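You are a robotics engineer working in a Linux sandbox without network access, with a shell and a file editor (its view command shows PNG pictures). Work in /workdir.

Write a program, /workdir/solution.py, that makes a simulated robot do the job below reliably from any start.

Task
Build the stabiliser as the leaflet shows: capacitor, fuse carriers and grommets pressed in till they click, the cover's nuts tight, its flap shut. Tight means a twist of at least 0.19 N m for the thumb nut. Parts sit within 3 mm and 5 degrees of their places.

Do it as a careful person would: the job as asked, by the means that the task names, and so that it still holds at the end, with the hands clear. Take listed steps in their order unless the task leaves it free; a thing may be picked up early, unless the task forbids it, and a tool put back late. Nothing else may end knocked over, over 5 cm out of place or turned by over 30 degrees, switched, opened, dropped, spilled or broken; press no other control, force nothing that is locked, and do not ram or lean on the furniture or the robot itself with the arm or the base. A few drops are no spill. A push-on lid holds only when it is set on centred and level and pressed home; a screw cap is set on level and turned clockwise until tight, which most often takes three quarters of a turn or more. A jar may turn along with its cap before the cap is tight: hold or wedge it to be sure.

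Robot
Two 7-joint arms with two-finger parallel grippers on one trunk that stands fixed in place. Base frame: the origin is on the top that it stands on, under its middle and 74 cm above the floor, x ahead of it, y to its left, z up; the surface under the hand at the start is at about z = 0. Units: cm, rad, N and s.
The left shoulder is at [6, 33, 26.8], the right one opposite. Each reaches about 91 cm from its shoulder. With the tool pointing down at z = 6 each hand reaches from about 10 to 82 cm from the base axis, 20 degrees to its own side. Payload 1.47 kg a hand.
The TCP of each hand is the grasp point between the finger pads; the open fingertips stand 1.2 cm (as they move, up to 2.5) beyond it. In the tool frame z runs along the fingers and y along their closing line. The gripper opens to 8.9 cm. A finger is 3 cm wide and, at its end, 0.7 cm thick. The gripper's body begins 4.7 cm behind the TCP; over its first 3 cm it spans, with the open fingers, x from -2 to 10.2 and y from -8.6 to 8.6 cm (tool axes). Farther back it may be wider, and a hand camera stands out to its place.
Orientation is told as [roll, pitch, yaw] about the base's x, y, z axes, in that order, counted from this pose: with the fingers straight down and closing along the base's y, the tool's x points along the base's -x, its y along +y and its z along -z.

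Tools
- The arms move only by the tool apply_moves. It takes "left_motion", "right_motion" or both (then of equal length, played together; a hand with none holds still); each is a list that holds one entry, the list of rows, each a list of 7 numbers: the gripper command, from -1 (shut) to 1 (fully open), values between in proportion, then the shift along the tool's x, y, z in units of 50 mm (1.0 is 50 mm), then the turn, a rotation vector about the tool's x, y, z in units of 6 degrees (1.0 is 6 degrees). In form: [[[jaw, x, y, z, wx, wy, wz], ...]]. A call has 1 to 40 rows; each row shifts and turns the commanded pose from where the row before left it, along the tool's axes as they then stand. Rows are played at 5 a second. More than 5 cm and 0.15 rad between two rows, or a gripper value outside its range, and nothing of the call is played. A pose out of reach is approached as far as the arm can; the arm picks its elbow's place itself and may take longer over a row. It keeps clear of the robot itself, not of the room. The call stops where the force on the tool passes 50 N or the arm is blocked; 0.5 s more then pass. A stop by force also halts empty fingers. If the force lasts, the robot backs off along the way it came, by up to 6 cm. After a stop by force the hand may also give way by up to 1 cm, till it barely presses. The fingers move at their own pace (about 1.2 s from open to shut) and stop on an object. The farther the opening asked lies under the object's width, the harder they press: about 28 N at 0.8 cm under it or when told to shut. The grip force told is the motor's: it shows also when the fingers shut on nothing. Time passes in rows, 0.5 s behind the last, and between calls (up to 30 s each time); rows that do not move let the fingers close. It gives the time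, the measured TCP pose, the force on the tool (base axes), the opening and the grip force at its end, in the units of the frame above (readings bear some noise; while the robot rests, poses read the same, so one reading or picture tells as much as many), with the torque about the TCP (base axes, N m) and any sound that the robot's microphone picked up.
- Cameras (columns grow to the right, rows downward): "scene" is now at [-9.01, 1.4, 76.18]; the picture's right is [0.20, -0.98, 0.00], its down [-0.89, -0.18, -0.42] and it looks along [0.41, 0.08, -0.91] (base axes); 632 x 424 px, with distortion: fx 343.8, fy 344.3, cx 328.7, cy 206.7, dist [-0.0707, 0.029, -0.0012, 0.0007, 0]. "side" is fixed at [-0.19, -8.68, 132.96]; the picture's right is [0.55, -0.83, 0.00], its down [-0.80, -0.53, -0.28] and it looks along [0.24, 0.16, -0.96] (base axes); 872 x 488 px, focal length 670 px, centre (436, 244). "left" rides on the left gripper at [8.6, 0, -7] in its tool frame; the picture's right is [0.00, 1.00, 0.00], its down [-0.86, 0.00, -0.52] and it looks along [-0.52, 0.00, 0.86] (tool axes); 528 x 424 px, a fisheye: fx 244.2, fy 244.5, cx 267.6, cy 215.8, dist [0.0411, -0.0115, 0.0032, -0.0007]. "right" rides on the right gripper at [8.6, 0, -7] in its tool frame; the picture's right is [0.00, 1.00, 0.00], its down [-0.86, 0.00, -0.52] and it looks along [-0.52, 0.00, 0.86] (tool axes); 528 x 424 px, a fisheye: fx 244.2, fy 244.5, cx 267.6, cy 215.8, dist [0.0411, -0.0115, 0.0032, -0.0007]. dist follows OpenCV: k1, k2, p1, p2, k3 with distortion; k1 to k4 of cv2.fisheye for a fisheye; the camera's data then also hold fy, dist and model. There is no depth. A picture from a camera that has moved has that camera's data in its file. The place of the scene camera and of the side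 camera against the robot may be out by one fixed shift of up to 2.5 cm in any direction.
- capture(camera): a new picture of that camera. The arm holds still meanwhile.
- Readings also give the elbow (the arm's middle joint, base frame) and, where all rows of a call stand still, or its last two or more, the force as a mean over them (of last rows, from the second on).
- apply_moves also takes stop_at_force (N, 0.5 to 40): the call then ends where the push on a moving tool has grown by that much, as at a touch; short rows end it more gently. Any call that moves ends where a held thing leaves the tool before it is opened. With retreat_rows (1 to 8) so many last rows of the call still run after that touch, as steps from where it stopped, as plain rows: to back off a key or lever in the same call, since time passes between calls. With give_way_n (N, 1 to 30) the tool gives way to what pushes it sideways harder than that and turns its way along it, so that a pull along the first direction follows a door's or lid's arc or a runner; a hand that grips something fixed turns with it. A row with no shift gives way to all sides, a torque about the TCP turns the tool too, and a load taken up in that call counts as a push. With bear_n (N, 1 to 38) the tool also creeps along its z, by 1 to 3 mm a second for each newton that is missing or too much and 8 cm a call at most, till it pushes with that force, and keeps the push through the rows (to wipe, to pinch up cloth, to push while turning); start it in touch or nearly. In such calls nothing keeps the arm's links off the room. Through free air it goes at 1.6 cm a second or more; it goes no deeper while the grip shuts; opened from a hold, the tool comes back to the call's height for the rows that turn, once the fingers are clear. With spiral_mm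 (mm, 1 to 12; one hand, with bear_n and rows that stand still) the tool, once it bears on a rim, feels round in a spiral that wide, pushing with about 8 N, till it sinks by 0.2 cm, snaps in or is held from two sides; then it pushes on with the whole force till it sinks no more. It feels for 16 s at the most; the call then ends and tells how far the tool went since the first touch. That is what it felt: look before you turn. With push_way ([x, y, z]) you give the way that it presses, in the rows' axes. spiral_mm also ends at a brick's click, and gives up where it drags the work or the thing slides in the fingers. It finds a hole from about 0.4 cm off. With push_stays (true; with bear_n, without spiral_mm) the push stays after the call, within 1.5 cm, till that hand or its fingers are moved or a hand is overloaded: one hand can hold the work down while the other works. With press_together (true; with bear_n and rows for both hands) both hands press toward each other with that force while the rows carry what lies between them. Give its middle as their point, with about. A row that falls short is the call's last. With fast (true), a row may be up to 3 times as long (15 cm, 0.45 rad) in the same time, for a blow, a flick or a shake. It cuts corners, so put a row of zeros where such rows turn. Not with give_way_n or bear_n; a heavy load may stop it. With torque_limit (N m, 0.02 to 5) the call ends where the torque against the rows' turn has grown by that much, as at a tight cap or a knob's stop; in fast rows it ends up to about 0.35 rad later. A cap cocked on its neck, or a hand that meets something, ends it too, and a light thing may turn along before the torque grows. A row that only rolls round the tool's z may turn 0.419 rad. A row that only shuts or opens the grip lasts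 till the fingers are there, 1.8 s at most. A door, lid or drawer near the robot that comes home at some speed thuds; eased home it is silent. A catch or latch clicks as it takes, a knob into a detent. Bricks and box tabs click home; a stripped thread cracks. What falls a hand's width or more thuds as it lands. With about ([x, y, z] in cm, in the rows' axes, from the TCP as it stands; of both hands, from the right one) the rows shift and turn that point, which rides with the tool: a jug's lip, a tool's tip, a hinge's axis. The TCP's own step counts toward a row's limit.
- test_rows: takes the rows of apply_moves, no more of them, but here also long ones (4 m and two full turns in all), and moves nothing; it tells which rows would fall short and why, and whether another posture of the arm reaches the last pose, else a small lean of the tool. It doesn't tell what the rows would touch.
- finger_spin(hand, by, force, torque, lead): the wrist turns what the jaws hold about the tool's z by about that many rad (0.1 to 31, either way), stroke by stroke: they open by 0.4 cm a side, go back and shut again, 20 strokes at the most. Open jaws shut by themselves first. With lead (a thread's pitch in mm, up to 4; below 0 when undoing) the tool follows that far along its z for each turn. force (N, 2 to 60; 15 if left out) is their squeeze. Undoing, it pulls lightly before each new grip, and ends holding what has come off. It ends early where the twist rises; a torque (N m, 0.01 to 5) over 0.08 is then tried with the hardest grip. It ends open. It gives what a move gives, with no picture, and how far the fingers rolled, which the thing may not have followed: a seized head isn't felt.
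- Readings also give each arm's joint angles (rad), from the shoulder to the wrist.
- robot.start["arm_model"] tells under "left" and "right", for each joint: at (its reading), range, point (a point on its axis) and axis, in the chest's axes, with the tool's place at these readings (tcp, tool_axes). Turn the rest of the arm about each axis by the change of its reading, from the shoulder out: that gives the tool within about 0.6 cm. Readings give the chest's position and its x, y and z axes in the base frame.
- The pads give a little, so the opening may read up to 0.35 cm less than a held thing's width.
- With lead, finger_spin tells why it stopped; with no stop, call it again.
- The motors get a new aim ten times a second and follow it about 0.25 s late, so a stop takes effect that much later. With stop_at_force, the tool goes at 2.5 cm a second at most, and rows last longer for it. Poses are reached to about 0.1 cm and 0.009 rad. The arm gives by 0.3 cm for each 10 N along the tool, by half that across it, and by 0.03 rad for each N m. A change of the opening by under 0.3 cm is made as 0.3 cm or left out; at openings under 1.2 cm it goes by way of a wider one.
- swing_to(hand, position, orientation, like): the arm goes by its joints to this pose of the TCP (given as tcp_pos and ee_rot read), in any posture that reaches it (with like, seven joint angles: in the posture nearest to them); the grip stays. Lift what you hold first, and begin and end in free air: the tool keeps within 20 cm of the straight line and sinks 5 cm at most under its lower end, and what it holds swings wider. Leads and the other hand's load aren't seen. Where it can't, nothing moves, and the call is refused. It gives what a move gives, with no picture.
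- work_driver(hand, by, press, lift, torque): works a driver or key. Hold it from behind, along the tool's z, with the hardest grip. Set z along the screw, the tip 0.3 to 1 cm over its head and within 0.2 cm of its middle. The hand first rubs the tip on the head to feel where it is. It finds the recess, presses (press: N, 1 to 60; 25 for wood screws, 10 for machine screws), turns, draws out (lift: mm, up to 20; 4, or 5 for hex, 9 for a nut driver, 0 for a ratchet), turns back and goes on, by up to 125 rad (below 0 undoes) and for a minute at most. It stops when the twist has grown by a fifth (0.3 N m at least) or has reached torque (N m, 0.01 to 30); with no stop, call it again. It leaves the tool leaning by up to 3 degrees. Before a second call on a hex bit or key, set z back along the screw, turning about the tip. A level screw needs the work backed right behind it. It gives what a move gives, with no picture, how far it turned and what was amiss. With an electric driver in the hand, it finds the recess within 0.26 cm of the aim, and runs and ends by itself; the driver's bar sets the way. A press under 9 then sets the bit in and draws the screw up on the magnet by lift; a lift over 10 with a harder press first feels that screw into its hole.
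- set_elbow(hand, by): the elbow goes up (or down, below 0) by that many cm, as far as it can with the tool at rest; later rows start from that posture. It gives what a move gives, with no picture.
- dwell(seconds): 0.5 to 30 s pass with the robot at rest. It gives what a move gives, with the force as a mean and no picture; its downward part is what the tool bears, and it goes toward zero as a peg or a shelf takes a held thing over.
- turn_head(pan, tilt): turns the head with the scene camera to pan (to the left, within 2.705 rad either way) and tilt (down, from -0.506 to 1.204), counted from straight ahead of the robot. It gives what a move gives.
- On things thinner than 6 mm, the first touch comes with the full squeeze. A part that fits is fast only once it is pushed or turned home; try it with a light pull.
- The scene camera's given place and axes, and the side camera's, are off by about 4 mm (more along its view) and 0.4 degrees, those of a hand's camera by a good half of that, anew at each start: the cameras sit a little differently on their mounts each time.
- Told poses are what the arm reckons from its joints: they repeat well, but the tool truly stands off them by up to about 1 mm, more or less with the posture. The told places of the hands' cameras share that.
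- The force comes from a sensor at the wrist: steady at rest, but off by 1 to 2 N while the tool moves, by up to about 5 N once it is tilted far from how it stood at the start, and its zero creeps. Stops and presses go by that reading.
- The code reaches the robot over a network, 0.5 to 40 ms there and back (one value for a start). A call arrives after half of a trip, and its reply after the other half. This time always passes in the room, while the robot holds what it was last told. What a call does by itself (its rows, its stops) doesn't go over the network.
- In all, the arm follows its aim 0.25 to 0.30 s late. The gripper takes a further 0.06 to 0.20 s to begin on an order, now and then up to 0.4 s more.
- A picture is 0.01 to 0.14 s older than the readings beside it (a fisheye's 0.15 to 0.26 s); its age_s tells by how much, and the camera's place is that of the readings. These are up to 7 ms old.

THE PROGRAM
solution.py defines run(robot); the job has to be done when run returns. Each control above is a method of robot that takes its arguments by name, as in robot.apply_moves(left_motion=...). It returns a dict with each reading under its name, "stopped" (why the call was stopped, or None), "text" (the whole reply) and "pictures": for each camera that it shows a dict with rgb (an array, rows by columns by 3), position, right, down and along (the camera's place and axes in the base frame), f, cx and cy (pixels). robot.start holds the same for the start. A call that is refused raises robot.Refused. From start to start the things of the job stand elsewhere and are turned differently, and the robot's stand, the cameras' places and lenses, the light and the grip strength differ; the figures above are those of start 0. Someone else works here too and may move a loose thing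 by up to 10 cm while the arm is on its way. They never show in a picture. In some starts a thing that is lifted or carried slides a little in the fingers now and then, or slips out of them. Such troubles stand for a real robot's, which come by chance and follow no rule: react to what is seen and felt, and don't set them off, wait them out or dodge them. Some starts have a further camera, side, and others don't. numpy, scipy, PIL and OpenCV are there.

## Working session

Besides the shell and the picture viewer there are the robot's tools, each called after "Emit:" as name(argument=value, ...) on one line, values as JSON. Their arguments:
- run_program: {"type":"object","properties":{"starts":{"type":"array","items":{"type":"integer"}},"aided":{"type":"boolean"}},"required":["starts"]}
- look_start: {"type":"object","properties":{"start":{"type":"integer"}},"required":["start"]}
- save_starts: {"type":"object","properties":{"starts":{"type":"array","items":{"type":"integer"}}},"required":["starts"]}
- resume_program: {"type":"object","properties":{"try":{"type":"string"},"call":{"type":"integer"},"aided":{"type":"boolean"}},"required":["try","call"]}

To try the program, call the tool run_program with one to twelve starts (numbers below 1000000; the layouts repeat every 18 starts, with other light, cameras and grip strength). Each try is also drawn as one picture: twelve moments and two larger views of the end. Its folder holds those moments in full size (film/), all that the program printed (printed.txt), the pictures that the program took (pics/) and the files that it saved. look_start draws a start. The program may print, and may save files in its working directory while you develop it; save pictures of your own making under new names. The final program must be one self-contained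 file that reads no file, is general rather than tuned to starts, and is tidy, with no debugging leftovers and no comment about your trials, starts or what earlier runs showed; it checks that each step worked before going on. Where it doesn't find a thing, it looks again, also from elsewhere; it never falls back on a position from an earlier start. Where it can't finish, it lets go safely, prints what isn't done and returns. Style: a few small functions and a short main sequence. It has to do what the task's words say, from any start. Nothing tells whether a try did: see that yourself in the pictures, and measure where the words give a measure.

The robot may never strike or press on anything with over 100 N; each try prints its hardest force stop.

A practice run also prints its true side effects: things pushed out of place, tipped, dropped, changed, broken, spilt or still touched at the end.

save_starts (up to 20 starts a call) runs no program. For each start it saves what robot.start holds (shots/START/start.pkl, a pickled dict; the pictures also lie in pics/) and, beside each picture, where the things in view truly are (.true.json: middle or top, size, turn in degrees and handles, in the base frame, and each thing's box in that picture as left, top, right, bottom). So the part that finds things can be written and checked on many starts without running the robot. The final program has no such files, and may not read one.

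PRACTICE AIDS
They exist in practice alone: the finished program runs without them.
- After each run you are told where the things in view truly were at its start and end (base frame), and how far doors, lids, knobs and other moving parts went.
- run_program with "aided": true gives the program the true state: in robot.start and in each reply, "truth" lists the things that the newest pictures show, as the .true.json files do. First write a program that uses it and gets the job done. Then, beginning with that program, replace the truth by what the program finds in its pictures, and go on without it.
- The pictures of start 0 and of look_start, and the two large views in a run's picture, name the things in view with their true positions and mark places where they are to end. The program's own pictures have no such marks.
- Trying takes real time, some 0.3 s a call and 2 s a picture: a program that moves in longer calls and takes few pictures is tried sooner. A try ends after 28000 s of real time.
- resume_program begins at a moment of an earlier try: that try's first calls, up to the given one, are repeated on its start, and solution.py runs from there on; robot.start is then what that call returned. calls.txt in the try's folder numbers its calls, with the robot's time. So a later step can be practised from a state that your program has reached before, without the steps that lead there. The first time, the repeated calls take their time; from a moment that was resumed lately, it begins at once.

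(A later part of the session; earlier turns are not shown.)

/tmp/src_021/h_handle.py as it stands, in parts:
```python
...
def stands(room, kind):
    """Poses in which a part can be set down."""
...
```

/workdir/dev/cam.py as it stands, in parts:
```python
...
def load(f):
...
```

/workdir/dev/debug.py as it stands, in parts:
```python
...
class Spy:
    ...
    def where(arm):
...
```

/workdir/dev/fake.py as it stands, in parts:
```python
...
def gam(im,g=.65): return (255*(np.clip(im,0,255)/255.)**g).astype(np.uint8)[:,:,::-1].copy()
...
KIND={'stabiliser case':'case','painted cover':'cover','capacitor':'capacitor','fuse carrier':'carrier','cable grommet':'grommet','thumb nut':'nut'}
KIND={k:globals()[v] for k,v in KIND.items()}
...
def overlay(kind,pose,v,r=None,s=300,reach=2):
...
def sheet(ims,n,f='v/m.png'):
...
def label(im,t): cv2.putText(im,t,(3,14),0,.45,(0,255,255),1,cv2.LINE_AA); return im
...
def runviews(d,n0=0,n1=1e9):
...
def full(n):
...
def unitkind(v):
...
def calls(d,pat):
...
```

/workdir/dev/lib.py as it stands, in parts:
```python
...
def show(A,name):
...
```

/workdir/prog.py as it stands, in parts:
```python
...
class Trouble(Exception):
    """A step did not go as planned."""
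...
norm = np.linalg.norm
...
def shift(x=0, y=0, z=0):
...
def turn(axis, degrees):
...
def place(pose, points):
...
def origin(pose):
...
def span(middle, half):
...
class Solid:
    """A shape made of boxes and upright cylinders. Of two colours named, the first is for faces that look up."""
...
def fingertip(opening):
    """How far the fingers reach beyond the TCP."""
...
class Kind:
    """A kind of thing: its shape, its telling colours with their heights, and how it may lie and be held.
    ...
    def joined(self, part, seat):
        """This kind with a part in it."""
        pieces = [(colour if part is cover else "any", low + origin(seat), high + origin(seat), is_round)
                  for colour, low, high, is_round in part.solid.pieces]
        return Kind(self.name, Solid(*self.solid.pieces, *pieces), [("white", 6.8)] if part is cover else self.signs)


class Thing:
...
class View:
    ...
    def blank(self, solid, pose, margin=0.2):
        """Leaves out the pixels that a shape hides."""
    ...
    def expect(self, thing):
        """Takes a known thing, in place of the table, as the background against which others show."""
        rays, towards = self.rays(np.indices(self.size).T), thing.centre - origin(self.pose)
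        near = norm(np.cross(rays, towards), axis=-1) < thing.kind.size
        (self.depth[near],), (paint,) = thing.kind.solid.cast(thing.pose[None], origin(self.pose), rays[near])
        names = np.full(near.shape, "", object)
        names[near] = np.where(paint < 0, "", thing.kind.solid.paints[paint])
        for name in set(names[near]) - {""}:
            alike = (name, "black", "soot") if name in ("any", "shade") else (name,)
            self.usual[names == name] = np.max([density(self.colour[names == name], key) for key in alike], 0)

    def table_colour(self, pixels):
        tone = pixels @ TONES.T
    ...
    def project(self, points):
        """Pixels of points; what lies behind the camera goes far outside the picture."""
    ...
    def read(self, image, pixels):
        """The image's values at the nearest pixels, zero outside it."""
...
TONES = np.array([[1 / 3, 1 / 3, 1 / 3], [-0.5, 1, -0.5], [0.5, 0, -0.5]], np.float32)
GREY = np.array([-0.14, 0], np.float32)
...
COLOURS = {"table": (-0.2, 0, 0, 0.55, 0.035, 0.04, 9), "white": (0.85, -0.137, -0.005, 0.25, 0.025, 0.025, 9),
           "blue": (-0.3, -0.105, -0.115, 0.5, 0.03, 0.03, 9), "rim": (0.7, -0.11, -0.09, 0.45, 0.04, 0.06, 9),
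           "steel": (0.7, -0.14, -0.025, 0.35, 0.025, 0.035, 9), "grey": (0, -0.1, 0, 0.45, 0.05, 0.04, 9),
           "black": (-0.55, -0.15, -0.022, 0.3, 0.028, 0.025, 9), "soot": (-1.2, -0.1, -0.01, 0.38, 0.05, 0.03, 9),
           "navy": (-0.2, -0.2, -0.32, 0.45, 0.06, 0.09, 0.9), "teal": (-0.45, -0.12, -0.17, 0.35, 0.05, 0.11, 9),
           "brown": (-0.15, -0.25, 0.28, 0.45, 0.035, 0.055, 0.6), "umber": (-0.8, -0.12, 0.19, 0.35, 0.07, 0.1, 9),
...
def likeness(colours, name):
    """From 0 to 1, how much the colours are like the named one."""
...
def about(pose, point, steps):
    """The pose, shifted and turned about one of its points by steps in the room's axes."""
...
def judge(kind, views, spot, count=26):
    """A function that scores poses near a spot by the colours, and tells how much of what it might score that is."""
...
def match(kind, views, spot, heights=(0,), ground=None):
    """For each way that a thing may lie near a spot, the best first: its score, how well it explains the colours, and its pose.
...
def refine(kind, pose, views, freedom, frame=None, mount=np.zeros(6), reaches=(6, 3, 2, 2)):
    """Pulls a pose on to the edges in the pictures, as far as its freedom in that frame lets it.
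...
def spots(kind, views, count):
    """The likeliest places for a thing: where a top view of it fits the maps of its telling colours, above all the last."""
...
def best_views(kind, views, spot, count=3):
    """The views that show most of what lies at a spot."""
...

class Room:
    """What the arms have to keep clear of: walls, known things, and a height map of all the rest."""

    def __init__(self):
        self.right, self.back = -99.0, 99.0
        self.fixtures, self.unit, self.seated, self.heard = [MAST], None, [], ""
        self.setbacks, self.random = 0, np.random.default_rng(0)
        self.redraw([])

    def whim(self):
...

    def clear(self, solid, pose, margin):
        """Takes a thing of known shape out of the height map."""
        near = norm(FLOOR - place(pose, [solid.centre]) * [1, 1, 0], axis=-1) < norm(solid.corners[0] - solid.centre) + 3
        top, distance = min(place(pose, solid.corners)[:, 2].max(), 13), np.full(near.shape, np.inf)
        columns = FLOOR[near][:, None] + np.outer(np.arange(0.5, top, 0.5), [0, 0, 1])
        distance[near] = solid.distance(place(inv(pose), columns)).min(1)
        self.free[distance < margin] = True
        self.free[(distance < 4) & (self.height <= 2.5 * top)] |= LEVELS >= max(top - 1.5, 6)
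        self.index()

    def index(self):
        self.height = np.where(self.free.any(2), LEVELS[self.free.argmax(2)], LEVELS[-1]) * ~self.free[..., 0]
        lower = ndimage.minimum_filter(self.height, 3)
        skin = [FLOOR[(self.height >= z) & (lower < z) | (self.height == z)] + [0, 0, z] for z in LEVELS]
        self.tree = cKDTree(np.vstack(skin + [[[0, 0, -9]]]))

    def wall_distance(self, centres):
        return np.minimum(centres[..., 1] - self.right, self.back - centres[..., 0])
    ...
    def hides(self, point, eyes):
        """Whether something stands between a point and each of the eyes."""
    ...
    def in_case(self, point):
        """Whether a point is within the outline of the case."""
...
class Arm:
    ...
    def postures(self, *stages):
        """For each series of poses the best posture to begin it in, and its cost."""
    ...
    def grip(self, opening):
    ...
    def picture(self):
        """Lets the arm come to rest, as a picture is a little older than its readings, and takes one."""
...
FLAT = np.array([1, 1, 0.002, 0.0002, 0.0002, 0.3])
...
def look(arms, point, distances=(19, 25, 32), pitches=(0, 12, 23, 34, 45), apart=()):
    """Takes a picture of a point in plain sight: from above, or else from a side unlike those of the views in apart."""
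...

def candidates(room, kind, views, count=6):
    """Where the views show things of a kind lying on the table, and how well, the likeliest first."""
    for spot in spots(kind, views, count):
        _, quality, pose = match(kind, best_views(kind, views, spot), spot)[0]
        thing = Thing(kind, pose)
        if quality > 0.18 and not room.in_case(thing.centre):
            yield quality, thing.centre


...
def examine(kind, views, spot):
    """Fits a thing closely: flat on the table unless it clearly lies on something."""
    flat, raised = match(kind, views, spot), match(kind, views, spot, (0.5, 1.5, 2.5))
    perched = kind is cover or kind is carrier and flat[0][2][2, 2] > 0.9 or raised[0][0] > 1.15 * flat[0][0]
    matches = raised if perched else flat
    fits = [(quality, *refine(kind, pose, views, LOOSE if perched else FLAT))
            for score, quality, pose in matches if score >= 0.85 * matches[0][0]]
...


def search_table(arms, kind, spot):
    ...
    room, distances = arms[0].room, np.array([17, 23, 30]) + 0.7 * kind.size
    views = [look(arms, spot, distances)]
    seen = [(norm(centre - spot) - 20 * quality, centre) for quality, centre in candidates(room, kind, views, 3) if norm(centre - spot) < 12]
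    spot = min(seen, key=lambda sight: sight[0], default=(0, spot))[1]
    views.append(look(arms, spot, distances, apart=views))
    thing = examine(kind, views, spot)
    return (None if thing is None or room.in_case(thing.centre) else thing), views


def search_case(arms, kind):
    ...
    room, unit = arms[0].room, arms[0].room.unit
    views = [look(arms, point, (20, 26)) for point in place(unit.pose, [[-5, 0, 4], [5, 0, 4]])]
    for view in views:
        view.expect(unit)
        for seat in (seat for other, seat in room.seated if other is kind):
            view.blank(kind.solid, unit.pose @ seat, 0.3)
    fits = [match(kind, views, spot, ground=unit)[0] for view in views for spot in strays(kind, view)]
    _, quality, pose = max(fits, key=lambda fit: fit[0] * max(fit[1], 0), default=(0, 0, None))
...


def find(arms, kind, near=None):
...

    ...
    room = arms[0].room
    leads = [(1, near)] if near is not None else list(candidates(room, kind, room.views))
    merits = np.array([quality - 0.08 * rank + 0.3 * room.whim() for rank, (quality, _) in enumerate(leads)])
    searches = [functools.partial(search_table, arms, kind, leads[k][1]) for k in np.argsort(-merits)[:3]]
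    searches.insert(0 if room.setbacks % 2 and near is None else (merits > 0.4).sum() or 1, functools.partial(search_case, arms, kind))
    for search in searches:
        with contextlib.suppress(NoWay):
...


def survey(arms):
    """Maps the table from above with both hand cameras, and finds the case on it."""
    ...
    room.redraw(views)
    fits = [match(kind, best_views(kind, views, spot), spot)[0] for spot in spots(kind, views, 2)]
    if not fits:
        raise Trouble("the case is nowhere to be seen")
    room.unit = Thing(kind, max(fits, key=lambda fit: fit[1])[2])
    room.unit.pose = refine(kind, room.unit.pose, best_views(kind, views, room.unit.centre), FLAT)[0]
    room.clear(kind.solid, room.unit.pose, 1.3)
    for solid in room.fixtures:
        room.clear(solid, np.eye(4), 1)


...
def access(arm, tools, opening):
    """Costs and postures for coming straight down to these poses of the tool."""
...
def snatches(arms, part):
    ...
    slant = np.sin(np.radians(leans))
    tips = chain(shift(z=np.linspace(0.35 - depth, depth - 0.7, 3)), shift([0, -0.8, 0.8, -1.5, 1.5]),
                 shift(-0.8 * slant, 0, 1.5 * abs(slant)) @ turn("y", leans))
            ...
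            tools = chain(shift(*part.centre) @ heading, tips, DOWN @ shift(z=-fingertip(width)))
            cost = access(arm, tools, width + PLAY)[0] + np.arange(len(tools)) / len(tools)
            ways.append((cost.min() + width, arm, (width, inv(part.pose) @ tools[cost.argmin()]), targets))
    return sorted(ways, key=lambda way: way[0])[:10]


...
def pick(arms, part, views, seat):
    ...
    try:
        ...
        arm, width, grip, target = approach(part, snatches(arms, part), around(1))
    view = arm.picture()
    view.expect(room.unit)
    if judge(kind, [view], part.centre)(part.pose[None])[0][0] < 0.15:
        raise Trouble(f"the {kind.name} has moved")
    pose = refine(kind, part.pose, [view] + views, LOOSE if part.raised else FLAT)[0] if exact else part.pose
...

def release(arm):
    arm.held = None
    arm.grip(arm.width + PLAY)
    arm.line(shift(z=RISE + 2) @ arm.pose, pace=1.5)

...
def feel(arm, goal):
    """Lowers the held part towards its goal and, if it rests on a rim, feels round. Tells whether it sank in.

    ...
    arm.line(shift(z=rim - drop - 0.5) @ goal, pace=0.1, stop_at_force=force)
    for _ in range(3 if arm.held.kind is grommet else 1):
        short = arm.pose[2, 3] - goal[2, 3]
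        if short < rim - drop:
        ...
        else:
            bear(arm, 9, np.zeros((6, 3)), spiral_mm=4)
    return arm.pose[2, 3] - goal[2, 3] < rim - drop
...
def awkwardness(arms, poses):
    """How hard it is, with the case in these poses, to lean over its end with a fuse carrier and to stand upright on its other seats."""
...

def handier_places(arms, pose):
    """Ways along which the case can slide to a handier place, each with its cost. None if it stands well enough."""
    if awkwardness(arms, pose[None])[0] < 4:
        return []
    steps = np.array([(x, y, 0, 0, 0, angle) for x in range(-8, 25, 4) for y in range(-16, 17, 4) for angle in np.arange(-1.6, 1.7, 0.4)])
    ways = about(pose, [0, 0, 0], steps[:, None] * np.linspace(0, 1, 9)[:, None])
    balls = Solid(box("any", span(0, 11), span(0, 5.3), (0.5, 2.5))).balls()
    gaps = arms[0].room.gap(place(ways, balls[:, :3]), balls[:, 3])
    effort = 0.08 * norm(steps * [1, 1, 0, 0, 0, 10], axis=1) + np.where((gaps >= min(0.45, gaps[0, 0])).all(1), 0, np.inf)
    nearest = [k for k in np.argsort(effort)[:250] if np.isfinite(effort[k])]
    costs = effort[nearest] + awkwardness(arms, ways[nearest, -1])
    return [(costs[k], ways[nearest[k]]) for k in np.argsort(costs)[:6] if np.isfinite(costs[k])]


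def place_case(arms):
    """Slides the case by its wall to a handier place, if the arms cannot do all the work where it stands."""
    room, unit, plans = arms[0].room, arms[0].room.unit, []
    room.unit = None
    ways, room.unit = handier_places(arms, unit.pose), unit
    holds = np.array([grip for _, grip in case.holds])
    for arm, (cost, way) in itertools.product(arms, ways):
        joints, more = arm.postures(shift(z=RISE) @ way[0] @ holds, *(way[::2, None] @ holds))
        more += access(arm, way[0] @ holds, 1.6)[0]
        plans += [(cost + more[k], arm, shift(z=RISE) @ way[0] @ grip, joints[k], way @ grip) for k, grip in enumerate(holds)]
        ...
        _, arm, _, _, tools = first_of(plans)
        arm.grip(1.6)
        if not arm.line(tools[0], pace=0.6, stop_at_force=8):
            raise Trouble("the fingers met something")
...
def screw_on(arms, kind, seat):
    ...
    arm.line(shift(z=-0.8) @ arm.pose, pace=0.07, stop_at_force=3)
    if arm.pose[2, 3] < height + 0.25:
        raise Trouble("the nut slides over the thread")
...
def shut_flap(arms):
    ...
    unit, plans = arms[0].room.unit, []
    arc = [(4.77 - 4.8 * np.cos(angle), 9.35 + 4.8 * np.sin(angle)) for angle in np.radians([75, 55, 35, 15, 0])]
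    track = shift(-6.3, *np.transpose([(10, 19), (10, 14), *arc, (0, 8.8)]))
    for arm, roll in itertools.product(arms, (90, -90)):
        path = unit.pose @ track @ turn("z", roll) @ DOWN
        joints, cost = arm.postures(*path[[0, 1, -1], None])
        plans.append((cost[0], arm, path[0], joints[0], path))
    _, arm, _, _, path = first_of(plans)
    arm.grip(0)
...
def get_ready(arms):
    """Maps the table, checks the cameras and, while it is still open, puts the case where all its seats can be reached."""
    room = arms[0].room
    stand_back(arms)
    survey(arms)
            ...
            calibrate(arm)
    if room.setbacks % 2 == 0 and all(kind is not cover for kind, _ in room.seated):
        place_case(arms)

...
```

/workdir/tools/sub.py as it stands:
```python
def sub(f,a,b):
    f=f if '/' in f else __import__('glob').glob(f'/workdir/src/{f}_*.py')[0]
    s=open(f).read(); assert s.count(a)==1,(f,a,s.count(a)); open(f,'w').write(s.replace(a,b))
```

```bash
cd /workdir && cat > /tmp/a.py <<'E'
from fake import *
d='024_start45'
ims=[]
for n0,n1,c in ((94,102,[36.8,3.4,1]),(162,168,[37,-3.9,1]),(180,188,[37,-3.9,1]),(225,234,[37,-3.8,1])):
    views,L=runviews(d,n0,n1); vs=[v for v in views if v.caller in('look','pick')][-3:]; c=np.array(c,float)
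    ms=match(carrier,vs[:2],c); print([v.n for v in vs],[(round(s),round(q,2),p[2,:3]) for s,q,p in ms])
    p,share,_=refine(carrier,ms[0][2],vs[:2],FLAT); print(share,np.degrees(np.arctan2(p[1,2],p[0,2])),[t for t in vs[-1].truth if 'carrier' in t['name']])
    ims+=[label(overlay(carrier,p,v,s=270,r=4.2),str(v.n)) for v in (vs+vs)[:3]]
    print([(round(q,2),c) for q,c in candidates(type('R',(),dict(in_case=lambda s,p:False))(),carrier,vs[:1],3)])
sheet(ims,3)
E
tools/py /tmp/a.py | cut -c1-400
```

```text
[96, 99, 102] [(216, np.float64(0.76), array([-1.,  0.,  0.])), (166, np.float64(0.64), array([0., 0., 1.])), (157, np.float64(0.61), array([-0.,  0., -1.])), (135, np.float64(0.53), array([0., 1., 0.]))]
0.6510989010989011 153.42975902496445 [{'name': 'fuse carrier', 'centre': [34.8, 8.5, 1.8], 'size': [2.0, 4.6, 3.5], 'yaw': 18.0, 'tilt': 180, 'foot_top_z': [0.0, 3.5]}, {'name': 'fuse carrier', 'centre': [36.8, 3.4, 1.0], 'size': [2.0, 4.6, 3.5], 'yaw': -170.0, 'tilt': 90, 'foot_top_z': [0.0, 2.0]}]
[(np.float64(0.71), array([36.41,  3.66,  1.73])), (np.float64(0.64), array([34.78,  8.65,  1.73])), (np.float64(0.2), array([56.82, 11.17,  1.74]))]
[164, 167] [(184, np.float64(0.6), array([-1.,  0.,  0.])), (127, np.float64(0.52), array([-0.,  0., -1.])), (115, np.float64(0.43), array([0., 0., 1.])), (95, np.float64(0.42), array([0., 1., 0.]))]
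0.713903743315508 -45.072405436879976 [{'name': 'fuse carrier', 'centre': [34.5, 7.8, 1.8], 'size': [2.0, 4.6, 3.5], 'yaw': 15.0, 'tilt': 180, 'foot_top_z': [0.0, 3.5]}, {'name': 'fuse carrier', 'centre': [36.9, -4.0, 1.0], 'size': [2.0, 4.6, 3.5], 'yaw': -45.0, 'tilt': 90, 'foot_top_z': [0.0, 2.0]}]
[(np.float64(0.33), array([68.32, -8.81,  1.74])), (np.float64(0.43), array([34.66,  7.31,  1.74]))]
[182, 185, 188] [(116, np.float64(0.41), array([-1.,  0.,  0.])), (101, np.float64(0.41), array([0., 0., 1.])), (85, np.float64(0.39), array([-0.,  0., -1.])), (81, np.float64(0.45), array([0., 1., 0.]))]
0.5390835579514824 -46.22074779611827 [{'name': 'fuse carrier', 'centre': [36.8, -4.7, 3.8], 'size': [2.0, 4.6, 3.5], 'yaw': -14.0, 'tilt': 180, 'foot_top_z': [2.0, 5.5]}, {'name': 'fuse carrier', 'centre': [37.0, -4.0, 1.0], 'size': [2.0, 4.6, 3.5], 'yaw': -2.0, 'tilt': 90, 'foot_top_z': [0.0, 2.0]}]
[(np.float64(0.45), array([37.12, -3.81,  0.97]))]
[228, 231, 234] [(128, np.float64(0.44), array([-1.,  0.,  0.])), (114, np.float64(0.43), array([0., 0., 1.])), (114, np.float64(0.49), array([-0.,  0., -1.])), (95, np.float64(0.46), array([0., 1., 0.]))]
0.5494791666666666 -46.56012653401688 [{'name': 'fuse carrier', 'centre': [37.2, -4.1, 3.8], 'size': [2.0, 4.6, 3.5], 'yaw': -16.0, 'tilt': 180, 'foot_top_z': [2.0, 5.5]}, {'name': 'fuse carrier', 'centre': [37.0, -3.8, 1.0], 'size': [2.0, 4.6, 3.5], 'yaw': -42.0, 'tilt': 90, 'foot_top_z': [0.0, 2.0]}]
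[(np.float64(0.57), array([37.06, -3.75,  0.97]))]
```

View /workdir/v/m.png

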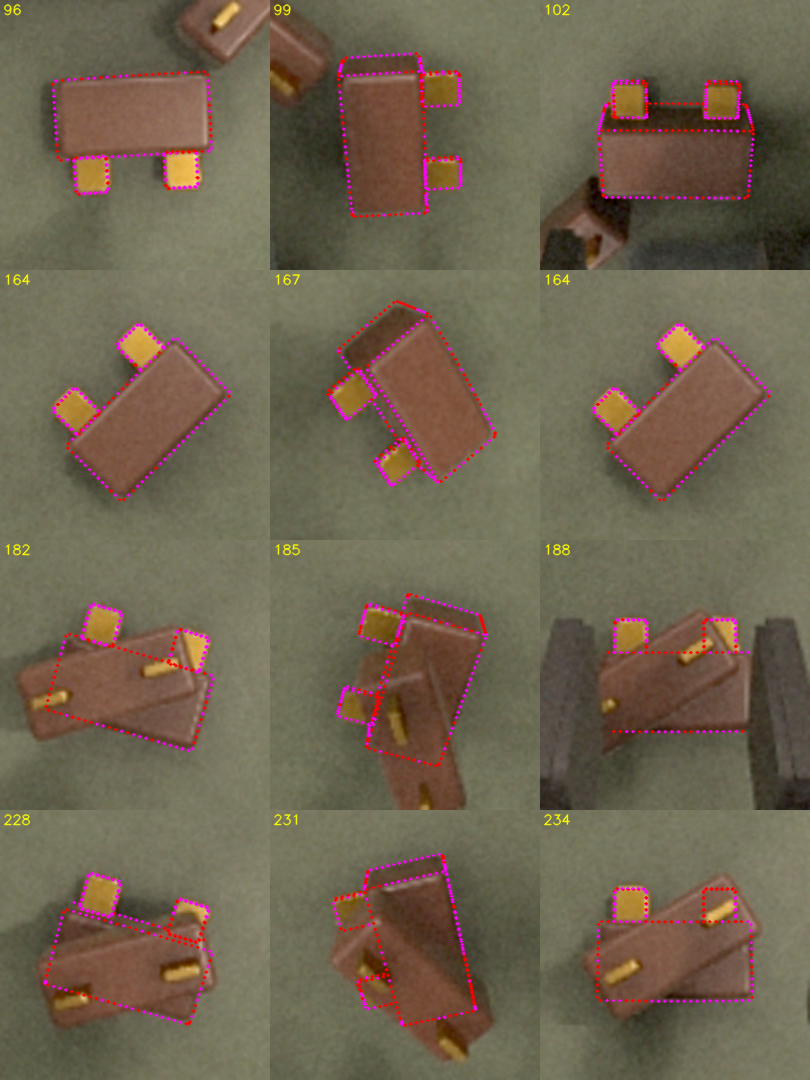

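```bash
cd /workdir && cat > /tmp/a.py <<'E'
from fake import *
d='024_start45'
views,L=runviews(d,162,168); v=views[0]
print(spots(carrier,[v],8))
for v in views:
    px=v.project(np.array([[37.2,-4.3,2]])); print(px,v.read(v.colour,px),likeness(v.read(v.colour,px),'brown'),v.table@TONES.T)
cv2.imwrite('/workdir/v/m.png',np.hstack([gam(views[0].rgb),gam(np.dstack([likeness(views[0].colour,'brown')*255]*3),1)]))
E
tools/py /tmp/a.py | cut -c1-400
```

```text
[[ 68.5  -10.5    1.74]
 [ 35.5    7.     1.74]
 [ 23.5   -1.     1.74]]
[[268.64 185.39]] [[ 0.21 -0.2   0.31  0.  ]] [0.05] [3.96 0.09 0.06]
[[409.93 156.76]] [[-0.39 -0.24  0.31  0.  ]] [0.78] [4.49 0.15 0.15]
```

View /workdir/v/m.png

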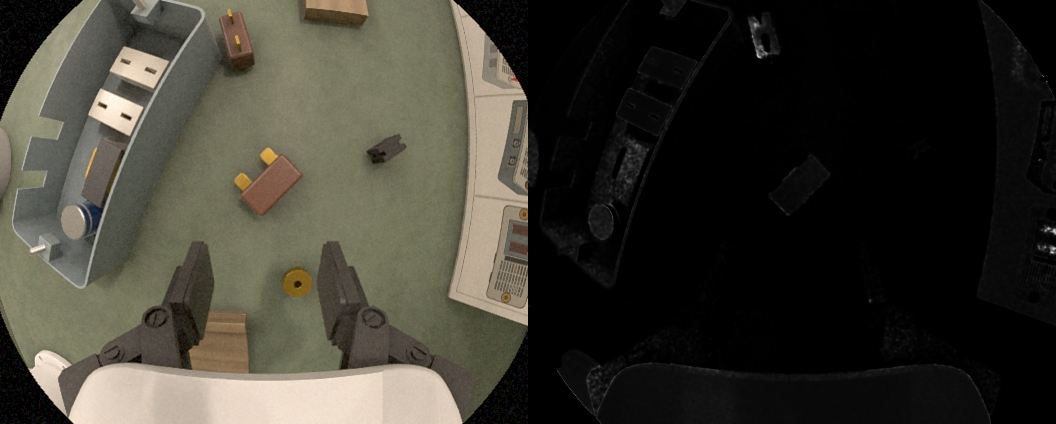

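```bash
cd /workdir && cat /tmp/bench.py | head -60; cp -r src /tmp/src_024
```

```text
from fake import *
import time
def bench(name,seeds=(0,)):
    out='';T=0;n=0
    for f in pickle.load(open('/tmp/noways.pkl','rb')):
        a,goal,j=noway(f)
        for s in seeds:
            a.room.random=np.random.default_rng(s); t=time.time(); r=next(a.routes(j),None); T+=time.time()-t; out+=str(len(r)) if r else '.'; n+=1
    print(name,out,n-out.count('.'),'/',n,f'{T/n:.1f}s',flush=True)
if __name__=='__main__': bench('now')
```

```bash
cd /workdir && cp prog.py /tmp/prog_old.py && PYTHONPATH=tools python - <<'E'
from sub import sub
sub('c','''    """From 0 to 1, how much the colours are like the named one."""
    mean, spread, glare = np.split(np.float32(COLOURS[name]), [3, 6])
    offset = colours[..., :3] - mean
    offset[..., 1:] += (mean[1:] - GREY) * np.clip(colours[..., :1] + 1 - glare, colours[..., 3:] * (name != "table"), 1)
    return (1 + ((offset / spread) ** 2).sum(-1) / 12) ** -4
''','''    """From 0 to 1, how much the colours are like the named one. The brighter they are, the more it may be washed out."""
    mean, spread, glare = np.split(np.float32(COLOURS[name]), [3, 6])
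    offset, wash = (colours[..., :3] - mean) / spread, np.insert(GREY - mean[1:], 0, 0) / spread
    most = np.clip(colours[..., :1] + 1 - glare, colours[..., 3:] * (name != "table"), 1)
    offset -= wash * np.clip((offset * wash).sum(-1, keepdims=True) / (wash @ wash), 0, most)
    return (1 + (offset ** 2).sum(-1) / 12) ** -4
''')
sub('d','''            weight = view.read(view.clear, pixels) * (30 / norm(points - origin(view.pose), axis=-1)) ** 3
''','''            distance = norm(points - origin(view.pose), axis=-1)
            weight = view.read(view.clear, pixels) * (view.read(view.depth, pixels) > distance) * (30 / distance) ** 3
''')
E
cat > /tmp/sbench.py <<'E'
"""rank of the true parts among the survey's candidates"""
from fake import *
import time,prog
mode=sys.argv[1]
if 'old' in mode:
    def likeness(colours, name):
        mean, spread, glare = np.split(np.float32(COLOURS[name]), [3, 6])
        offset = colours[..., :3] - mean
        offset[..., 1:] += (mean[1:] - GREY) * np.clip(colours[..., :1] + 1 - glare, colours[..., 3:] * (name != "table"), 1)
        return (1 + ((offset / spread) ** 2).sum(-1) / 12) ** -4
    prog.likeness=likeness
res={}
for d in sorted(glob.glob('/workdir/runs/02[34]_*')):
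    d=d.split('/')[-1]; L=pickle.load(open(f'/workdir/runs/{d}/log.pkl','rb'))['log']; S=calls(d,'find_walls')[1:]
    for s in {S[0],S[-1]}:
        looks=[e['n'] for e in L if e['n']<=s and e['caller']=='look'][-10:]; nxt=[e for e in L if e['n']>s]
        if not nxt: continue
        views,_=runviews(d,looks[0],s); e=type('E',(),dict(nxt[0],old=int(d[:3]<='023')))
        room=Room(); room.unit=Thing(unitkind(e),e.unit)
        if 'expect' in mode:
            for v in views: v.expect(room.unit)
        for name,kind in KIND.items():
            if kind in(case,cover): continue
            ts=[np.array(t['centre']) for v in views for t in v.truth if t['name']==name and not room.in_case(t['centre']) and t['centre'][2]>0]
            if not ts: continue
            cs=[(q-.08*k,q,min(norm(c-t) for t in ts)<3,c) for k,(q,c) in enumerate(x for x in candidates(room,kind,views) if x[1][1]<55)]
            cs.sort(key=lambda x:-x[0]); rank=next((k for k,x in enumerate(cs) if x[2]),9)
            res.setdefault(kind.name,[]).append((rank,max([x[1] for x in cs if x[2]],default=0),max([x[1] for x in cs if not x[2]],default=0)))
            if rank: print(d,s,kind.name,'rank',rank,[(round(x[1],2),x[3]) for x in cs[:3]],ts[0],flush=True)
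for k,r in res.items():
    r=np.array(r); print(mode,k,len(r),'rank0',(r[:,0]==0).sum(),'missing',(r[:,0]==9).sum(),'true q',np.percentile(r[:,1],[5,25,50]),'false q',np.percentile(r[:,2],[50,75,95]))
E
(tools/py /tmp/sbench.py old > /tmp/sb_old.txt 2>&1 &) ; sleep 3; time tools/py /tmp/sbench.py expect > /tmp/sb_new.txt 2>&1; sleep 5; cut -c1-220 /tmp/sb_old.txt /tmp/sb_new.txt
```

```text
023_start11 1012 fuse carrier rank 9 [(np.float64(0.29), array([54.18, 39.73,  1.74])), (np.float64(0.28), array([50.29, 22.19,  0.97])), (np.float64(0.24), array([ 7.72, 28.82,  0.97]))] [40.  29.6 20.8]
024_start52 1130 thumb nut rank 9 [(np.float64(0.34), array([36.61, 32.51,  0.71])), (np.float64(0.25), array([10.79, 34.94,  0.71]))] [ 33.3 -19.7   0.7]
old capacitor 17 rank0 17 missing 0 true q [0.57 0.65 0.68] false q [0.24 0.26 0.29]
old fuse carrier 21 rank0 20 missing 1 true q [0.51 0.62 0.65] false q [0.32 0.34 0.38]
old grommet 22 rank0 22 missing 0 true q [0.45 0.5  0.57] false q [0.32 0.34 0.38]
old thumb nut 33 rank0 32 missing 1 true q [0.48 0.52 0.55] false q [0.   0.25 0.36]
023_start11 1012 fuse carrier rank 9 [(np.float64(0.29), array([54.18, 39.73,  1.74])), (np.float64(0.28), array([50.29, 22.19,  0.97])), (np.float64(0.24), array([ 7.72, 28.82,  0.97]))] [40.  29.6 20.8]
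expect capacitor 17 rank0 17 missing 0 true q [0.57 0.65 0.68] false q [0.25 0.26 0.29]
expect fuse carrier 21 rank0 20 missing 1 true q [0.51 0.62 0.65] false q [0.32 0.34 0.38]
expect grommet 22 rank0 22 missing 0 true q [0.45 0.5  0.57] false q [0.32 0.34 0.38]
expect thumb nut 33 rank0 33 missing 0 true q [0.45 0.53 0.55] false q [0.   0.25 0.34]
real	2m51.056s
user	2m49.777s
sys	0m0.459s
```

```bash
cd /workdir && grep -B8 -A12 "OFFER 1.10 s0.23" runs/024_start53/log.txt | grep -vE "dwell|capture" | cut -c1-330; echo; grep -B3 -A8 "OFFER 1.16 s0.28" runs/024_start47/log.txt | cut -c1-420
```

```text
  refine [0.1s] case c=[ 35.33 -12.59   6.62] yaw=-91.7 up=[-0.  0.  1.] share=0.80 moved=[-0.1   0.01 -0.  ] [0.  0.  0.3] truth [34.8, -12.6, 4.1] yaw -92.0 tilt 0
#364 apply r t=713.3 p=[35.12, -2.96, 18.59] F=[0.0, 0.3, -0.2] w=2.49    
#365 apply r t=718.1 p=[35.14, -2.96, 11.43] F=[0.0, 0.3, -0.3] w=2.49  {'stop_at_force': 6}  
  PROBE feel 6N end [-0.05  0.04  1.84] tilt [-0.3 -0.1  0. ] F [ 0.   0.3 -0.3]  heard: snap
#366 apply r t=720.3 p=[35.15, -2.99, 10.69] F=[-0.3, -0.2, -0.6] w=2.49  {'stop_at_force': 3} STOP stopped in row 9 (right hand): the force on the tool changed by as muc 
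  PROBE feel 3N end [-0.02  0.05  1.1 ] tilt [-0.2 -0.1  0. ] F [-0.3 -0.2 -0.6] stop heard: snap
#367 apply r t=737.7 p=[34.71, -3.15, 9.82] F=[0.5, -1.5, 7.0] w=2.49  {'bear_n': 9, 'push_way': [0.0019999986666669333, -0.003999981333365866, 0.9999900000273332], 'spiral_mm': 4}  ['the right tool went since the first touch: [-0.42, -0.14, -0.34]']
  PROBE bear s from [-0.02  0.05  1.1 ] to [ 0.15 -0.39  0.23] F [ 0.5 -1.5  7. ] None
  OFFER 1.10 s0.23 +
#368 apply r t=738.7 p=[34.7, -3.15, 9.82] F=[3.4, 1.5, -1.7] w=2.49  {'stop_at_force': 3} STOP stopped in row 2 (right hand): the force on the tool changed by as muc 
  PROBE screw_on 3N end [ 0.15 -0.4   0.23] tilt [-0.2 -0.7  0.8] F [ 3.4  1.5 -1.7] stop heard: snap
  TROUBLE Trouble the nut slides over the thread < ['screw_on', 'attempt', 'attempt']
#369 apply r t=740.7 p=[34.51, -3.25, 16.04] F=[0.3, 0.6, -0.6] w=2.49    
#370 swing r t=742.1 p=[36.32, -17.21, 15.93] F=[-0.1, 0.5, -0.2] w=2.49 dq=0.01 q=[ 0.62 -0.33 -0.05  2.58 -0.23  0.92 -2.5 ]   
#371 swing r t=744.3 p=[28.86, -38.92, 9.75] F=[0.4, 0.2, -0.3] w=2.49 dq=0.01 q=[ 0.26 -0.76 -0.63  2.99 -0.56  0.88 -2.66]   
#372 apply r t=747.3 p=[28.86, -38.92, 4.12] F=[-0.1, 0.3, -0.1] w=2.49  {'stop_at_force': 6}  
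#373 apply r t=750.4 p=[28.91, -38.92, 2.5] F=[0.2, 0.7, 0.7] w=2.49  {'stop_at_force': 3} STOP stopped in row 13 (right hand): the force on the tool changed by as mu 
#374 apply r t=752.7 p=[28.84, -39.01, 2.49] F=[-0.3, 0.2, 0.2] w=3.43    
#375 apply r t=754.9 p=[28.84, -38.95, 11.53] F=[0.2, 0.3, -0.1] w=3.43    
#376 swing r t=761.0 p=[34.02, -41.27, 49.98] F=[0.2, 0.1, -0.4] w=3.43 dq=0.01 q=[-0.29 -0.45  0.01  1.66  0.    1.92  2.06]   
#377 swing l t=766.5 p=[23.61, 7.47, 24.33] F=[0.0, -0.4, 0.4] w=2.29 dq=0.06 q=[ 1.08 -0.54  0.14  2.52 -0.34  1.24  1.85]   

  PROBE feel 3N end [-0.07 -0.    1.16] tilt [ 0.3 -0.1  0.3] F [ 0.3 -0.2 -0.5] stop heard: snap
#435 apply l t=903.7 p=[33.39, -1.15, 9.99] F=[-1.2, 0.6, 10.8] w=2.48  {'bear_n': 9, 'push_way': [-0.0009999998333333417, 0.004999976666703332, 0.9999870000323331], 'spiral_mm': 4}  ['the left tool went since the first touch: [-0.63, -0.11, -0.37]']
  PROBE bear s from [-0.07 -0.    1.16] to [-0.04  0.63  0.28] F [-1.2  0.6 10.8] None
  OFFER 1.16 s0.28 +
#436 apply l t=904.7 p=[33.39, -1.15, 9.99] F=[1.4, -3.6, -0.8] w=2.48  {'stop_at_force': 3} STOP stopped in row 2 (left hand): the force on the tool changed by as much 
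  PROBE screw_on 3N end [-0.04  0.63  0.28] tilt [ 0.5 -0.3  1.3] F [ 1.4 -3.6 -0.8] stop heard: snap
#437 finge l t=965.0 p=[33.51, -1.15, 9.74] F=[-0.3, -0.6, -0.1] w=3.74  {'by': 31, 'force': 15, 'torque': 0.24, 'lead': 1}  [[0.08, -0.01, 0.01], 0.1, ['fingers rolled: 16.406', 'strokes: 6']]
#438 finge l t=1026.7 p=[33.47, -1.11, 9.5] F=[-0.1, -0.2, 0.2] w=3.74  {'by': 31, 'force': 15, 'torque': 0.24, 'lead': 1}  [[0.01, 0.02, 0.01], 0.0, ['fingers rolled: 15.708', 'strokes: 6']]
#439 finge l t=1062.5 p=[33.54, -1.13, 9.32] F=[-0.3, -0.3, 0.0] w=3.71  {'by': 31, 'force': 15, 'torque': 0.24, 'lead': 1} STOP the twist at the wrist rose to the torque asked for [[0.04, -0.01, 0.01], 0.1, ['fingers rolled: 5.428', 'strokes: 4', 'stopped: the twist at the wrist rose to the torque asked for']]
#440 apply l t=1064.1 p=[33.54, -1.13, 9.32] F=[-0.3, -0.4, 0.0] w=4.72    
#441 apply l t=1066.0 p=[33.53, -1.07, 18.39] F=[0.5, -0.5, 0.0] w=4.72    
== STEP screw_on thumb nut call 441 cpu 76
```

```bash
cd /workdir && PYTHONPATH=tools python - <<'E'
from sub import sub
# room
sub('e','''    def clear(self, solid, pose, margin):
        """Takes a thing of known shape out of the height map."""
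        near = norm(FLOOR - place(pose, [solid.centre]) * [1, 1, 0], axis=-1) < norm(solid.corners[0] - solid.centre) + 3
        top, distance = min(place(pose, solid.corners)[:, 2].max(), 13), np.full(near.shape, np.inf)
        columns = FLOOR[near][:, None] + np.outer(np.arange(0.5, top, 0.5), [0, 0, 1])
        distance[near] = solid.distance(place(inv(pose), columns)).min(1)
        self.free[distance < margin] = True
        self.free[(distance < 4) & (self.height <= 2.5 * top)] |= LEVELS >= max(top - 1.5, 6)
        self.index()

    def index(self):
        self.height = np.where(self.free.any(2), LEVELS[self.free.argmax(2)], LEVELS[-1]) * ~self.free[..., 0]
''','''    def clear(self, solid, pose, margin):
        """Takes a thing of known shape out of the height map."""
        distance, top = footprint(solid, pose)
        self.free[distance < margin] = True
        self.free[(distance < 4) & (self.height <= 2.5 * top)] |= LEVELS >= max(top - 1.5, 6)
        self.index()

    def mark(self, solid, pose):
        """Puts a thing of known shape into the height map."""
        distance, top = footprint(solid, pose)
        self.free[distance < 0.3] &= LEVELS > top
        self.index()

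    def index(self):
        """Works out the heights, without lone specks, and a tree of their surface."""
        self.height = ndimage.grey_opening(np.where(self.free.any(2), LEVELS[self.free.argmax(2)], LEVELS[-1]) * ~self.free[..., 0], 2)
''')
sub('e','''class Room:
''','''def footprint(solid, pose):
    """How far each cell of the floor is from lying under a shape, and the height of the shape."""
    near = norm(FLOOR - place(pose, [solid.centre]) * [1, 1, 0], axis=-1) < norm(solid.corners[0] - solid.centre) + 3
    top, distance = min(place(pose, solid.corners)[:, 2].max(), 13), np.full(near.shape, np.inf)
    columns = FLOOR[near][:, None] + np.outer(np.arange(0.5, top, 0.5), [0, 0, 1])
    distance[near] = solid.distance(place(inv(pose), columns)).min(1)
    return distance, top


class Room:
''')
# looking
sub('g','''def candidates(room, kind, views, count=6):
    """Where the views show things of a kind lying on the table, and how well, the likeliest first."""
    for spot in spots(kind, views, count):
        _, quality, pose = match(kind, best_views(kind, views, spot), spot)[0]
        thing = Thing(kind, pose)
        if quality > 0.18 and not room.in_case(thing.centre):
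            yield quality, thing.centre
''','''def candidates(room, kind, views, places):
    """How well and where the views show loose things of a kind near these places, well inside the mapped table."""
    for spot in places:
        _, quality, pose = match(kind, best_views(kind, views, spot), spot)[0]
        centre = Thing(kind, pose).centre
        if quality > 0.18 and centre[1] < FLOOR[0, -1, 1] - 24 and (kind is cover or not room.in_case(centre)):
            yield quality, centre
''')
sub('g','''match(kind, views, spot, (0.5, 1.5, 2.5))''','''match(kind, views, spot, np.arange(0.5, 7 if kind is cover else 3))''')
sub('g','''    views = [look(arms, spot, distances)]
    seen = [(norm(centre - spot) - 20 * quality, centre) for quality, centre in candidates(room, kind, views, 3) if norm(centre - spot) < 12]
    spot = min(seen, key=lambda sight: sight[0], default=(0, spot))[1]
    views.append(look(arms, spot, distances, apart=views))
    thing = examine(kind, views, spot)
    return (None if thing is None or room.in_case(thing.centre) else thing), views
''','''    views = [look(arms, spot, distances).expect(room.unit)]
    seen = candidates(room, kind, views, [spot, *(other for other in spots(kind, views, 4) if norm(other - spot) < 12)])
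    spot = min(seen, key=lambda sight: norm(sight[1] - spot) - 20 * sight[0], default=(0, spot))[1]
    views.append(look(arms, spot, distances, apart=views).expect(room.unit))
    thing = examine(kind, views, spot)
    return (thing if thing and (kind is cover or not room.in_case(thing.centre)) else None), views
''')
sub('g','''    views = [look(arms, point, (20, 26)) for point in place(unit.pose, [[-5, 0, 4], [5, 0, 4]])]
    for view in views:
        view.expect(unit)
        for seat in (seat for other, seat in room.seated if other is kind):
            view.blank(kind.solid, unit.pose @ seat, 0.3)
''','''    views = [look(arms, point, (20, 26)).expect(unit) for point in place(unit.pose, [[-5, 0, 4], [5, 0, 4]])]
    for view, (other, seat) in itertools.product(views, room.seated):
        if other is kind:
            view.blank(kind.solid, unit.pose @ seat, 0.3)
''')
sub('g','''list(candidates(room, kind, room.views))''','''list(candidates(room, kind, room.views, spots(kind, room.views, 6)))''')
sub('g','''    searches.insert(0 if room.setbacks % 2 and near is None else (merits > 0.4).sum() or 1, functools.partial(search_case, arms, kind))
''','''    if kind is not cover:
        searches.insert(0 if room.setbacks % 2 and near is None else (merits > 0.4).sum() or 1, functools.partial(search_case, arms, kind))
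''')
sub('g','''    fits = [match(kind, best_views(kind, views, spot), spot)[0] for spot in spots(kind, views, 2)]
    if not fits:
        raise Trouble("the case is nowhere to be seen")
    room.unit = Thing(kind, max(fits, key=lambda fit: fit[1])[2])
    room.unit.pose = refine(kind, room.unit.pose, best_views(kind, views, room.unit.centre), FLAT)[0]
    room.clear(kind.solid, room.unit.pose, 1.3)
    for solid in room.fixtures:
        room.clear(solid, np.eye(4), 1)
''','''    guesses = [Thing(kind, match(kind, best_views(kind, views, spot), spot)[0][2]) for spot in spots(kind, views, 3)]
    fits = [refine(kind, guess.pose, best_views(kind, views, guess.centre), FLAT) for guess in [*guesses, room.unit] if guess]
    pose, share, _ = max(fits, key=lambda fit: fit[1], default=(None, 0, None))
    if share > 0.33:
        room.unit = Thing(kind, pose)
    if not room.unit:
        raise Trouble("the case is nowhere to be seen")
    room.clear(kind.solid, room.unit.pose, 1.3)
    for solid in room.fixtures:
        room.clear(solid, np.eye(4), 1)
    for view in views:
        view.expect(room.unit)
''')
sub('c','''        """Takes a known thing, in place of the table, as the background against which others show."""''','''        """Takes a known thing, in place of the table, as the background against which others show. Returns the view."""''')
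sub('c','''for key in alike], 0)
''','''for key in alike], 0)
        return self
''')
# handling
sub('h','''            cost = access(arm, tools, width + PLAY)[0] + np.arange(len(tools)) / len(tools)
''','''            inside = place(inv(tools), [part.centre])[:, 0]
            bite = np.minimum(1.5 - abs(inside[:, 0]), fingertip(width) - inside[:, 2])
            cost = access(arm, tools, width + PLAY)[0] + 3 * np.maximum(0.7 - bite, 0)
''')
sub('h','''shift([0, -0.8, 0.8, -1.5, 1.5])''','''shift([0, -0.6, 0.6, -1.1, 1.1, -1.6, 1.6])''')
sub('h','''    view = arm.picture()
    view.expect(room.unit)
    if judge(kind, [view], part.centre)(part.pose[None])[0][0] < 0.15:
''','''    view = arm.picture().expect(room.unit)
    if judge(kind, [view], part.centre)(part.pose[None])[0][0] < 0.15 and not room.hides(part.centre, origin(view.pose[None]))[0]:
''')
sub('h','''    release(arm)
    return Thing(kind, pose).centre
''','''    release(arm)
    arm.room.mark(kind.solid, pose)
    return Thing(kind, pose).centre
''')
sub('h','''    """Lowers the held part towards its goal and, if it rests on a rim, feels round. Tells whether it sank in.''','''    """Lowers the held part towards its goal and, if it rests on a rim, bears down and then feels round. Tells whether it sank in.''')
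sub('h','''    for _ in range(3 if arm.held.kind is grommet else 1):
''','''    for search in ({}, {"spiral_mm": 4}, {"spiral_mm": 4}):
''')
sub('h','''np.zeros((6, 3)), spiral_mm=4)''','''np.zeros((9, 3)), **search)''')
# job
sub('i','''height + 0.25:''','''height:''')
sub('b','''        return Kind(self.name, Solid(*self.solid.pieces, *pieces), [("white", 6.8)] if part is cover else self.signs)
''','''        signs, holds = ([("white", 6.8)], [(width, seat @ grip) for width, grip in part.holds]) if part is cover else (self.signs, self.holds)
        return Kind(self.name, Solid(*self.solid.pieces, *pieces), signs, holds=holds)
''')
sub('i','''def handier_places(arms, pose):
    """Ways along which the case can slide to a handier place, each with its cost. None if it stands well enough."""
    if awkwardness(arms, pose[None])[0] < 4:
        return []
    steps = np.array([(x, y, 0, 0, 0, angle) for x in range(-8, 25, 4) for y in range(-16, 17, 4) for angle in np.arange(-1.6, 1.7, 0.4)])
    ways = about(pose, [0, 0, 0], steps[:, None] * np.linspace(0, 1, 9)[:, None])
    balls = Solid(box("any", span(0, 11), span(0, 5.3), (0.5, 2.5))).balls()
    gaps = arms[0].room.gap(place(ways, balls[:, :3]), balls[:, 3])
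    effort = 0.08 * norm(steps * [1, 1, 0, 0, 0, 10], axis=1) + np.where((gaps >= min(0.45, gaps[0, 0])).all(1), 0, np.inf)
''','''def handier_places(arms, pose):
    """Ways along which the case can slide to a handier place, each with its cost. None if it stands well enough.

    After setbacks it does not stand well if something lies close beside it."""
    room, balls = arms[0].room, Solid(box("any", span(0, 11), span(0, 5.3), (0.5, 2.5))).balls()

    def crowding(poses):
        return np.maximum(5 - room.tree.query(place(poses, balls[:, :3]))[0].min(-1), 0)

    if awkwardness(arms, pose[None])[0] < 4 and (not room.setbacks or crowding(pose) < 2):
        return []
    steps = np.array([(x, y, 0, 0, 0, angle) for x in range(-8, 25, 4) for y in range(-16, 17, 4) for angle in np.arange(-1.6, 1.7, 0.4)])
    ways = about(pose, [0, 0, 0], steps[:, None] * np.linspace(0, 1, 9)[:, None])
    gaps = room.gap(place(ways, balls[:, :3]), balls[:, 3])
    effort = 0.08 * norm(steps * [1, 1, 0, 0, 0, 10], axis=1) + crowding(ways[:, -1])
    effort[(gaps < min(0.45, gaps[0, 0] - 0.2)).any(1) | (abs(steps).max(1) < 0.1)] = np.inf
''')
sub('i','''    """Slides the case by its wall to a handier place, if the arms cannot do all the work where it stands."""''','''    """Slides the case, by its wall or by the cover's handle, to a handier place if there is need for one."""''')
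sub('i','''    holds = np.array([grip for _, grip in case.holds])
''','''    holds, opening = np.array([grip for _, grip in unit.kind.holds]), unit.kind.holds[0][0] + 1.4
''')
sub('i','''access(arm, way[0] @ holds, 1.6)[0]''','''access(arm, way[0] @ holds, opening)[0]''')
sub('i','''        arm.grip(1.6)
''','''        arm.grip(opening)
''')
sub('i','''        release(arm)
        survey(arms)
''','''        unit.pose = tool @ inv(tools[0]) @ unit.pose
        release(arm)
        survey(arms)
''')
sub('i','''    """Maps the table, checks the cameras and, while it is still open, puts the case where all its seats can be reached."""
    room = arms[0].room
''','''    """Maps the table, checks the cameras and puts the case where all its seats can be reached."""
''')
sub('i','''    if room.setbacks % 2 == 0 and all(kind is not cover for kind, _ in room.seated):
''','''    if arms[0].room.setbacks % 2 == 0:
''')
sub('i','''    arc = [(4.77 - 4.8 * np.cos(angle), 9.35 + 4.8 * np.sin(angle)) for angle in np.radians([75, 55, 35, 15, 0])]
    track = shift(-6.3, *np.transpose([(10, 19), (10, 14), *arc, (0, 8.8)]))
    for arm, roll in itertools.product(arms, (90, -90)):
        path = unit.pose @ track @ turn("z", roll) @ DOWN
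        joints, cost = arm.postures(*path[[0, 1, -1], None])
        plans.append((cost[0], arm, path[0], joints[0], path))
''','''    arc = [(3.27 - 4.8 * np.cos(angle), 6.9 + 4.8 * np.sin(angle)) for angle in np.radians([75, 55, 35, 15, 0])]
    track = shift(-6.3, *np.transpose([(8.5, 16.5), (8.5, 11.5), *arc, (-1.5, 6.35)]))
    for arm, roll, lean in itertools.product(arms, (90, -90), (0, 15, 30)):
        path = unit.pose @ track @ turn("x", lean) @ shift(0, 1.5, fingertip(0)) @ turn("z", roll) @ DOWN
        joints, cost = arm.postures(*path[[0, 1, -1], None])
        plans.append((cost[0] + lean / 20, arm, path[0], joints[0], path))
''')
E
grep -n "candidates\|expect" dev/*.py src/*.py | cut -c1-160; cat dev/inject.py
```

```text
src/c_pictures.py:35:    def expect(self, thing):
src/g_look.py:64:def candidates(room, kind, views, places):
src/g_look.py:100:    views = [look(arms, spot, distances).expect(room.unit)]
src/g_look.py:101:    seen = candidates(room, kind, views, [spot, *(other for other in spots(kind, views, 4) if norm(other - spot) < 12)])
src/g_look.py:103:    views.append(look(arms, spot, distances, apart=views).expect(room.unit))
src/g_look.py:111:    views = [look(arms, point, (20, 26)).expect(unit) for point in place(unit.pose, [[-5, 0, 4], [5, 0, 4]])]
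src/g_look.py:125:    leads = [(1, near)] if near is not None else list(candidates(room, kind, room.views, spots(kind, room.views, 6)))
src/g_look.py:160:        view.expect(room.unit)
src/h_handle.py:99:    view = arm.picture().expect(room.unit)
"""dev only: drops parts on purpose and offsets goals, to exercise the recovery"""
import numpy as np,os
def arm_faults(robot,rate=.6,kinds=None,offset=.15,seed=None,most=1):
    import prog as P
    start=int(os.getcwd().split('start')[-1]); rnd=np.random.default_rng(start if seed is None else seed+start); done={}
    offer,feel,attempt=P.offer,P.feel,P.attempt; step=[0]
    def att(*a): step[0]+=1; return attempt(*a)
    def off(arm,seat):
        kind=arm.held.kind; r=rate.get(kind.name.split()[-1],0) if isinstance(rate,dict) else rate
        if done.setdefault(step[0],0)<most:
            done[step[0]]+=1
            if rnd.random()<r:
                goal=(arm.room.unit.pose@seat)[:3,3]+[0,0,arm.pose[2,3]+3]-[0,0,(arm.room.unit.pose@seat)[2,3]]; here=arm.pose[:3,3]; u=rnd.choice([0,.3,.5,.7,.85,1])
                way=goal-here; way[2]=0; T=P.shift(*(u*way+[0,0,(max(15,here[2]+2)-here[2])*min(2*u,1)]))@arm.pose
                T=(P.shift(*T[:3,3])@P.around(8)@P.shift(*-T[:3,3])@T) if u else T[None]
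                j,c=arm.postures(T); P.first_of(zip(c,[arm]*8,T,j))
                print(f'  INJECT drop {kind.name} u={u} at {arm.pose[:3,3]}')
                w=arm.width; arm.held=None; arm.line(P.shift(*(way/np.linalg.norm(way)*6*(0<u<1)))@arm.pose,w+1.5,pace=rnd.uniform(1.5,3),pause=3)
                raise P.Trouble('the part slipped out of the fingers (injected)')
        return offer(arm,seat)
    def fe(arm,goal):
        d=np.r_[rnd.uniform(-offset,offset,2),0]; print('  INJECT offset',d@arm.room.unit.pose[:3,:3]); return feel(arm,P.shift(*d)@goal)
    P.offer,P.attempt=off,att
    if offset: P.feel=fe
```

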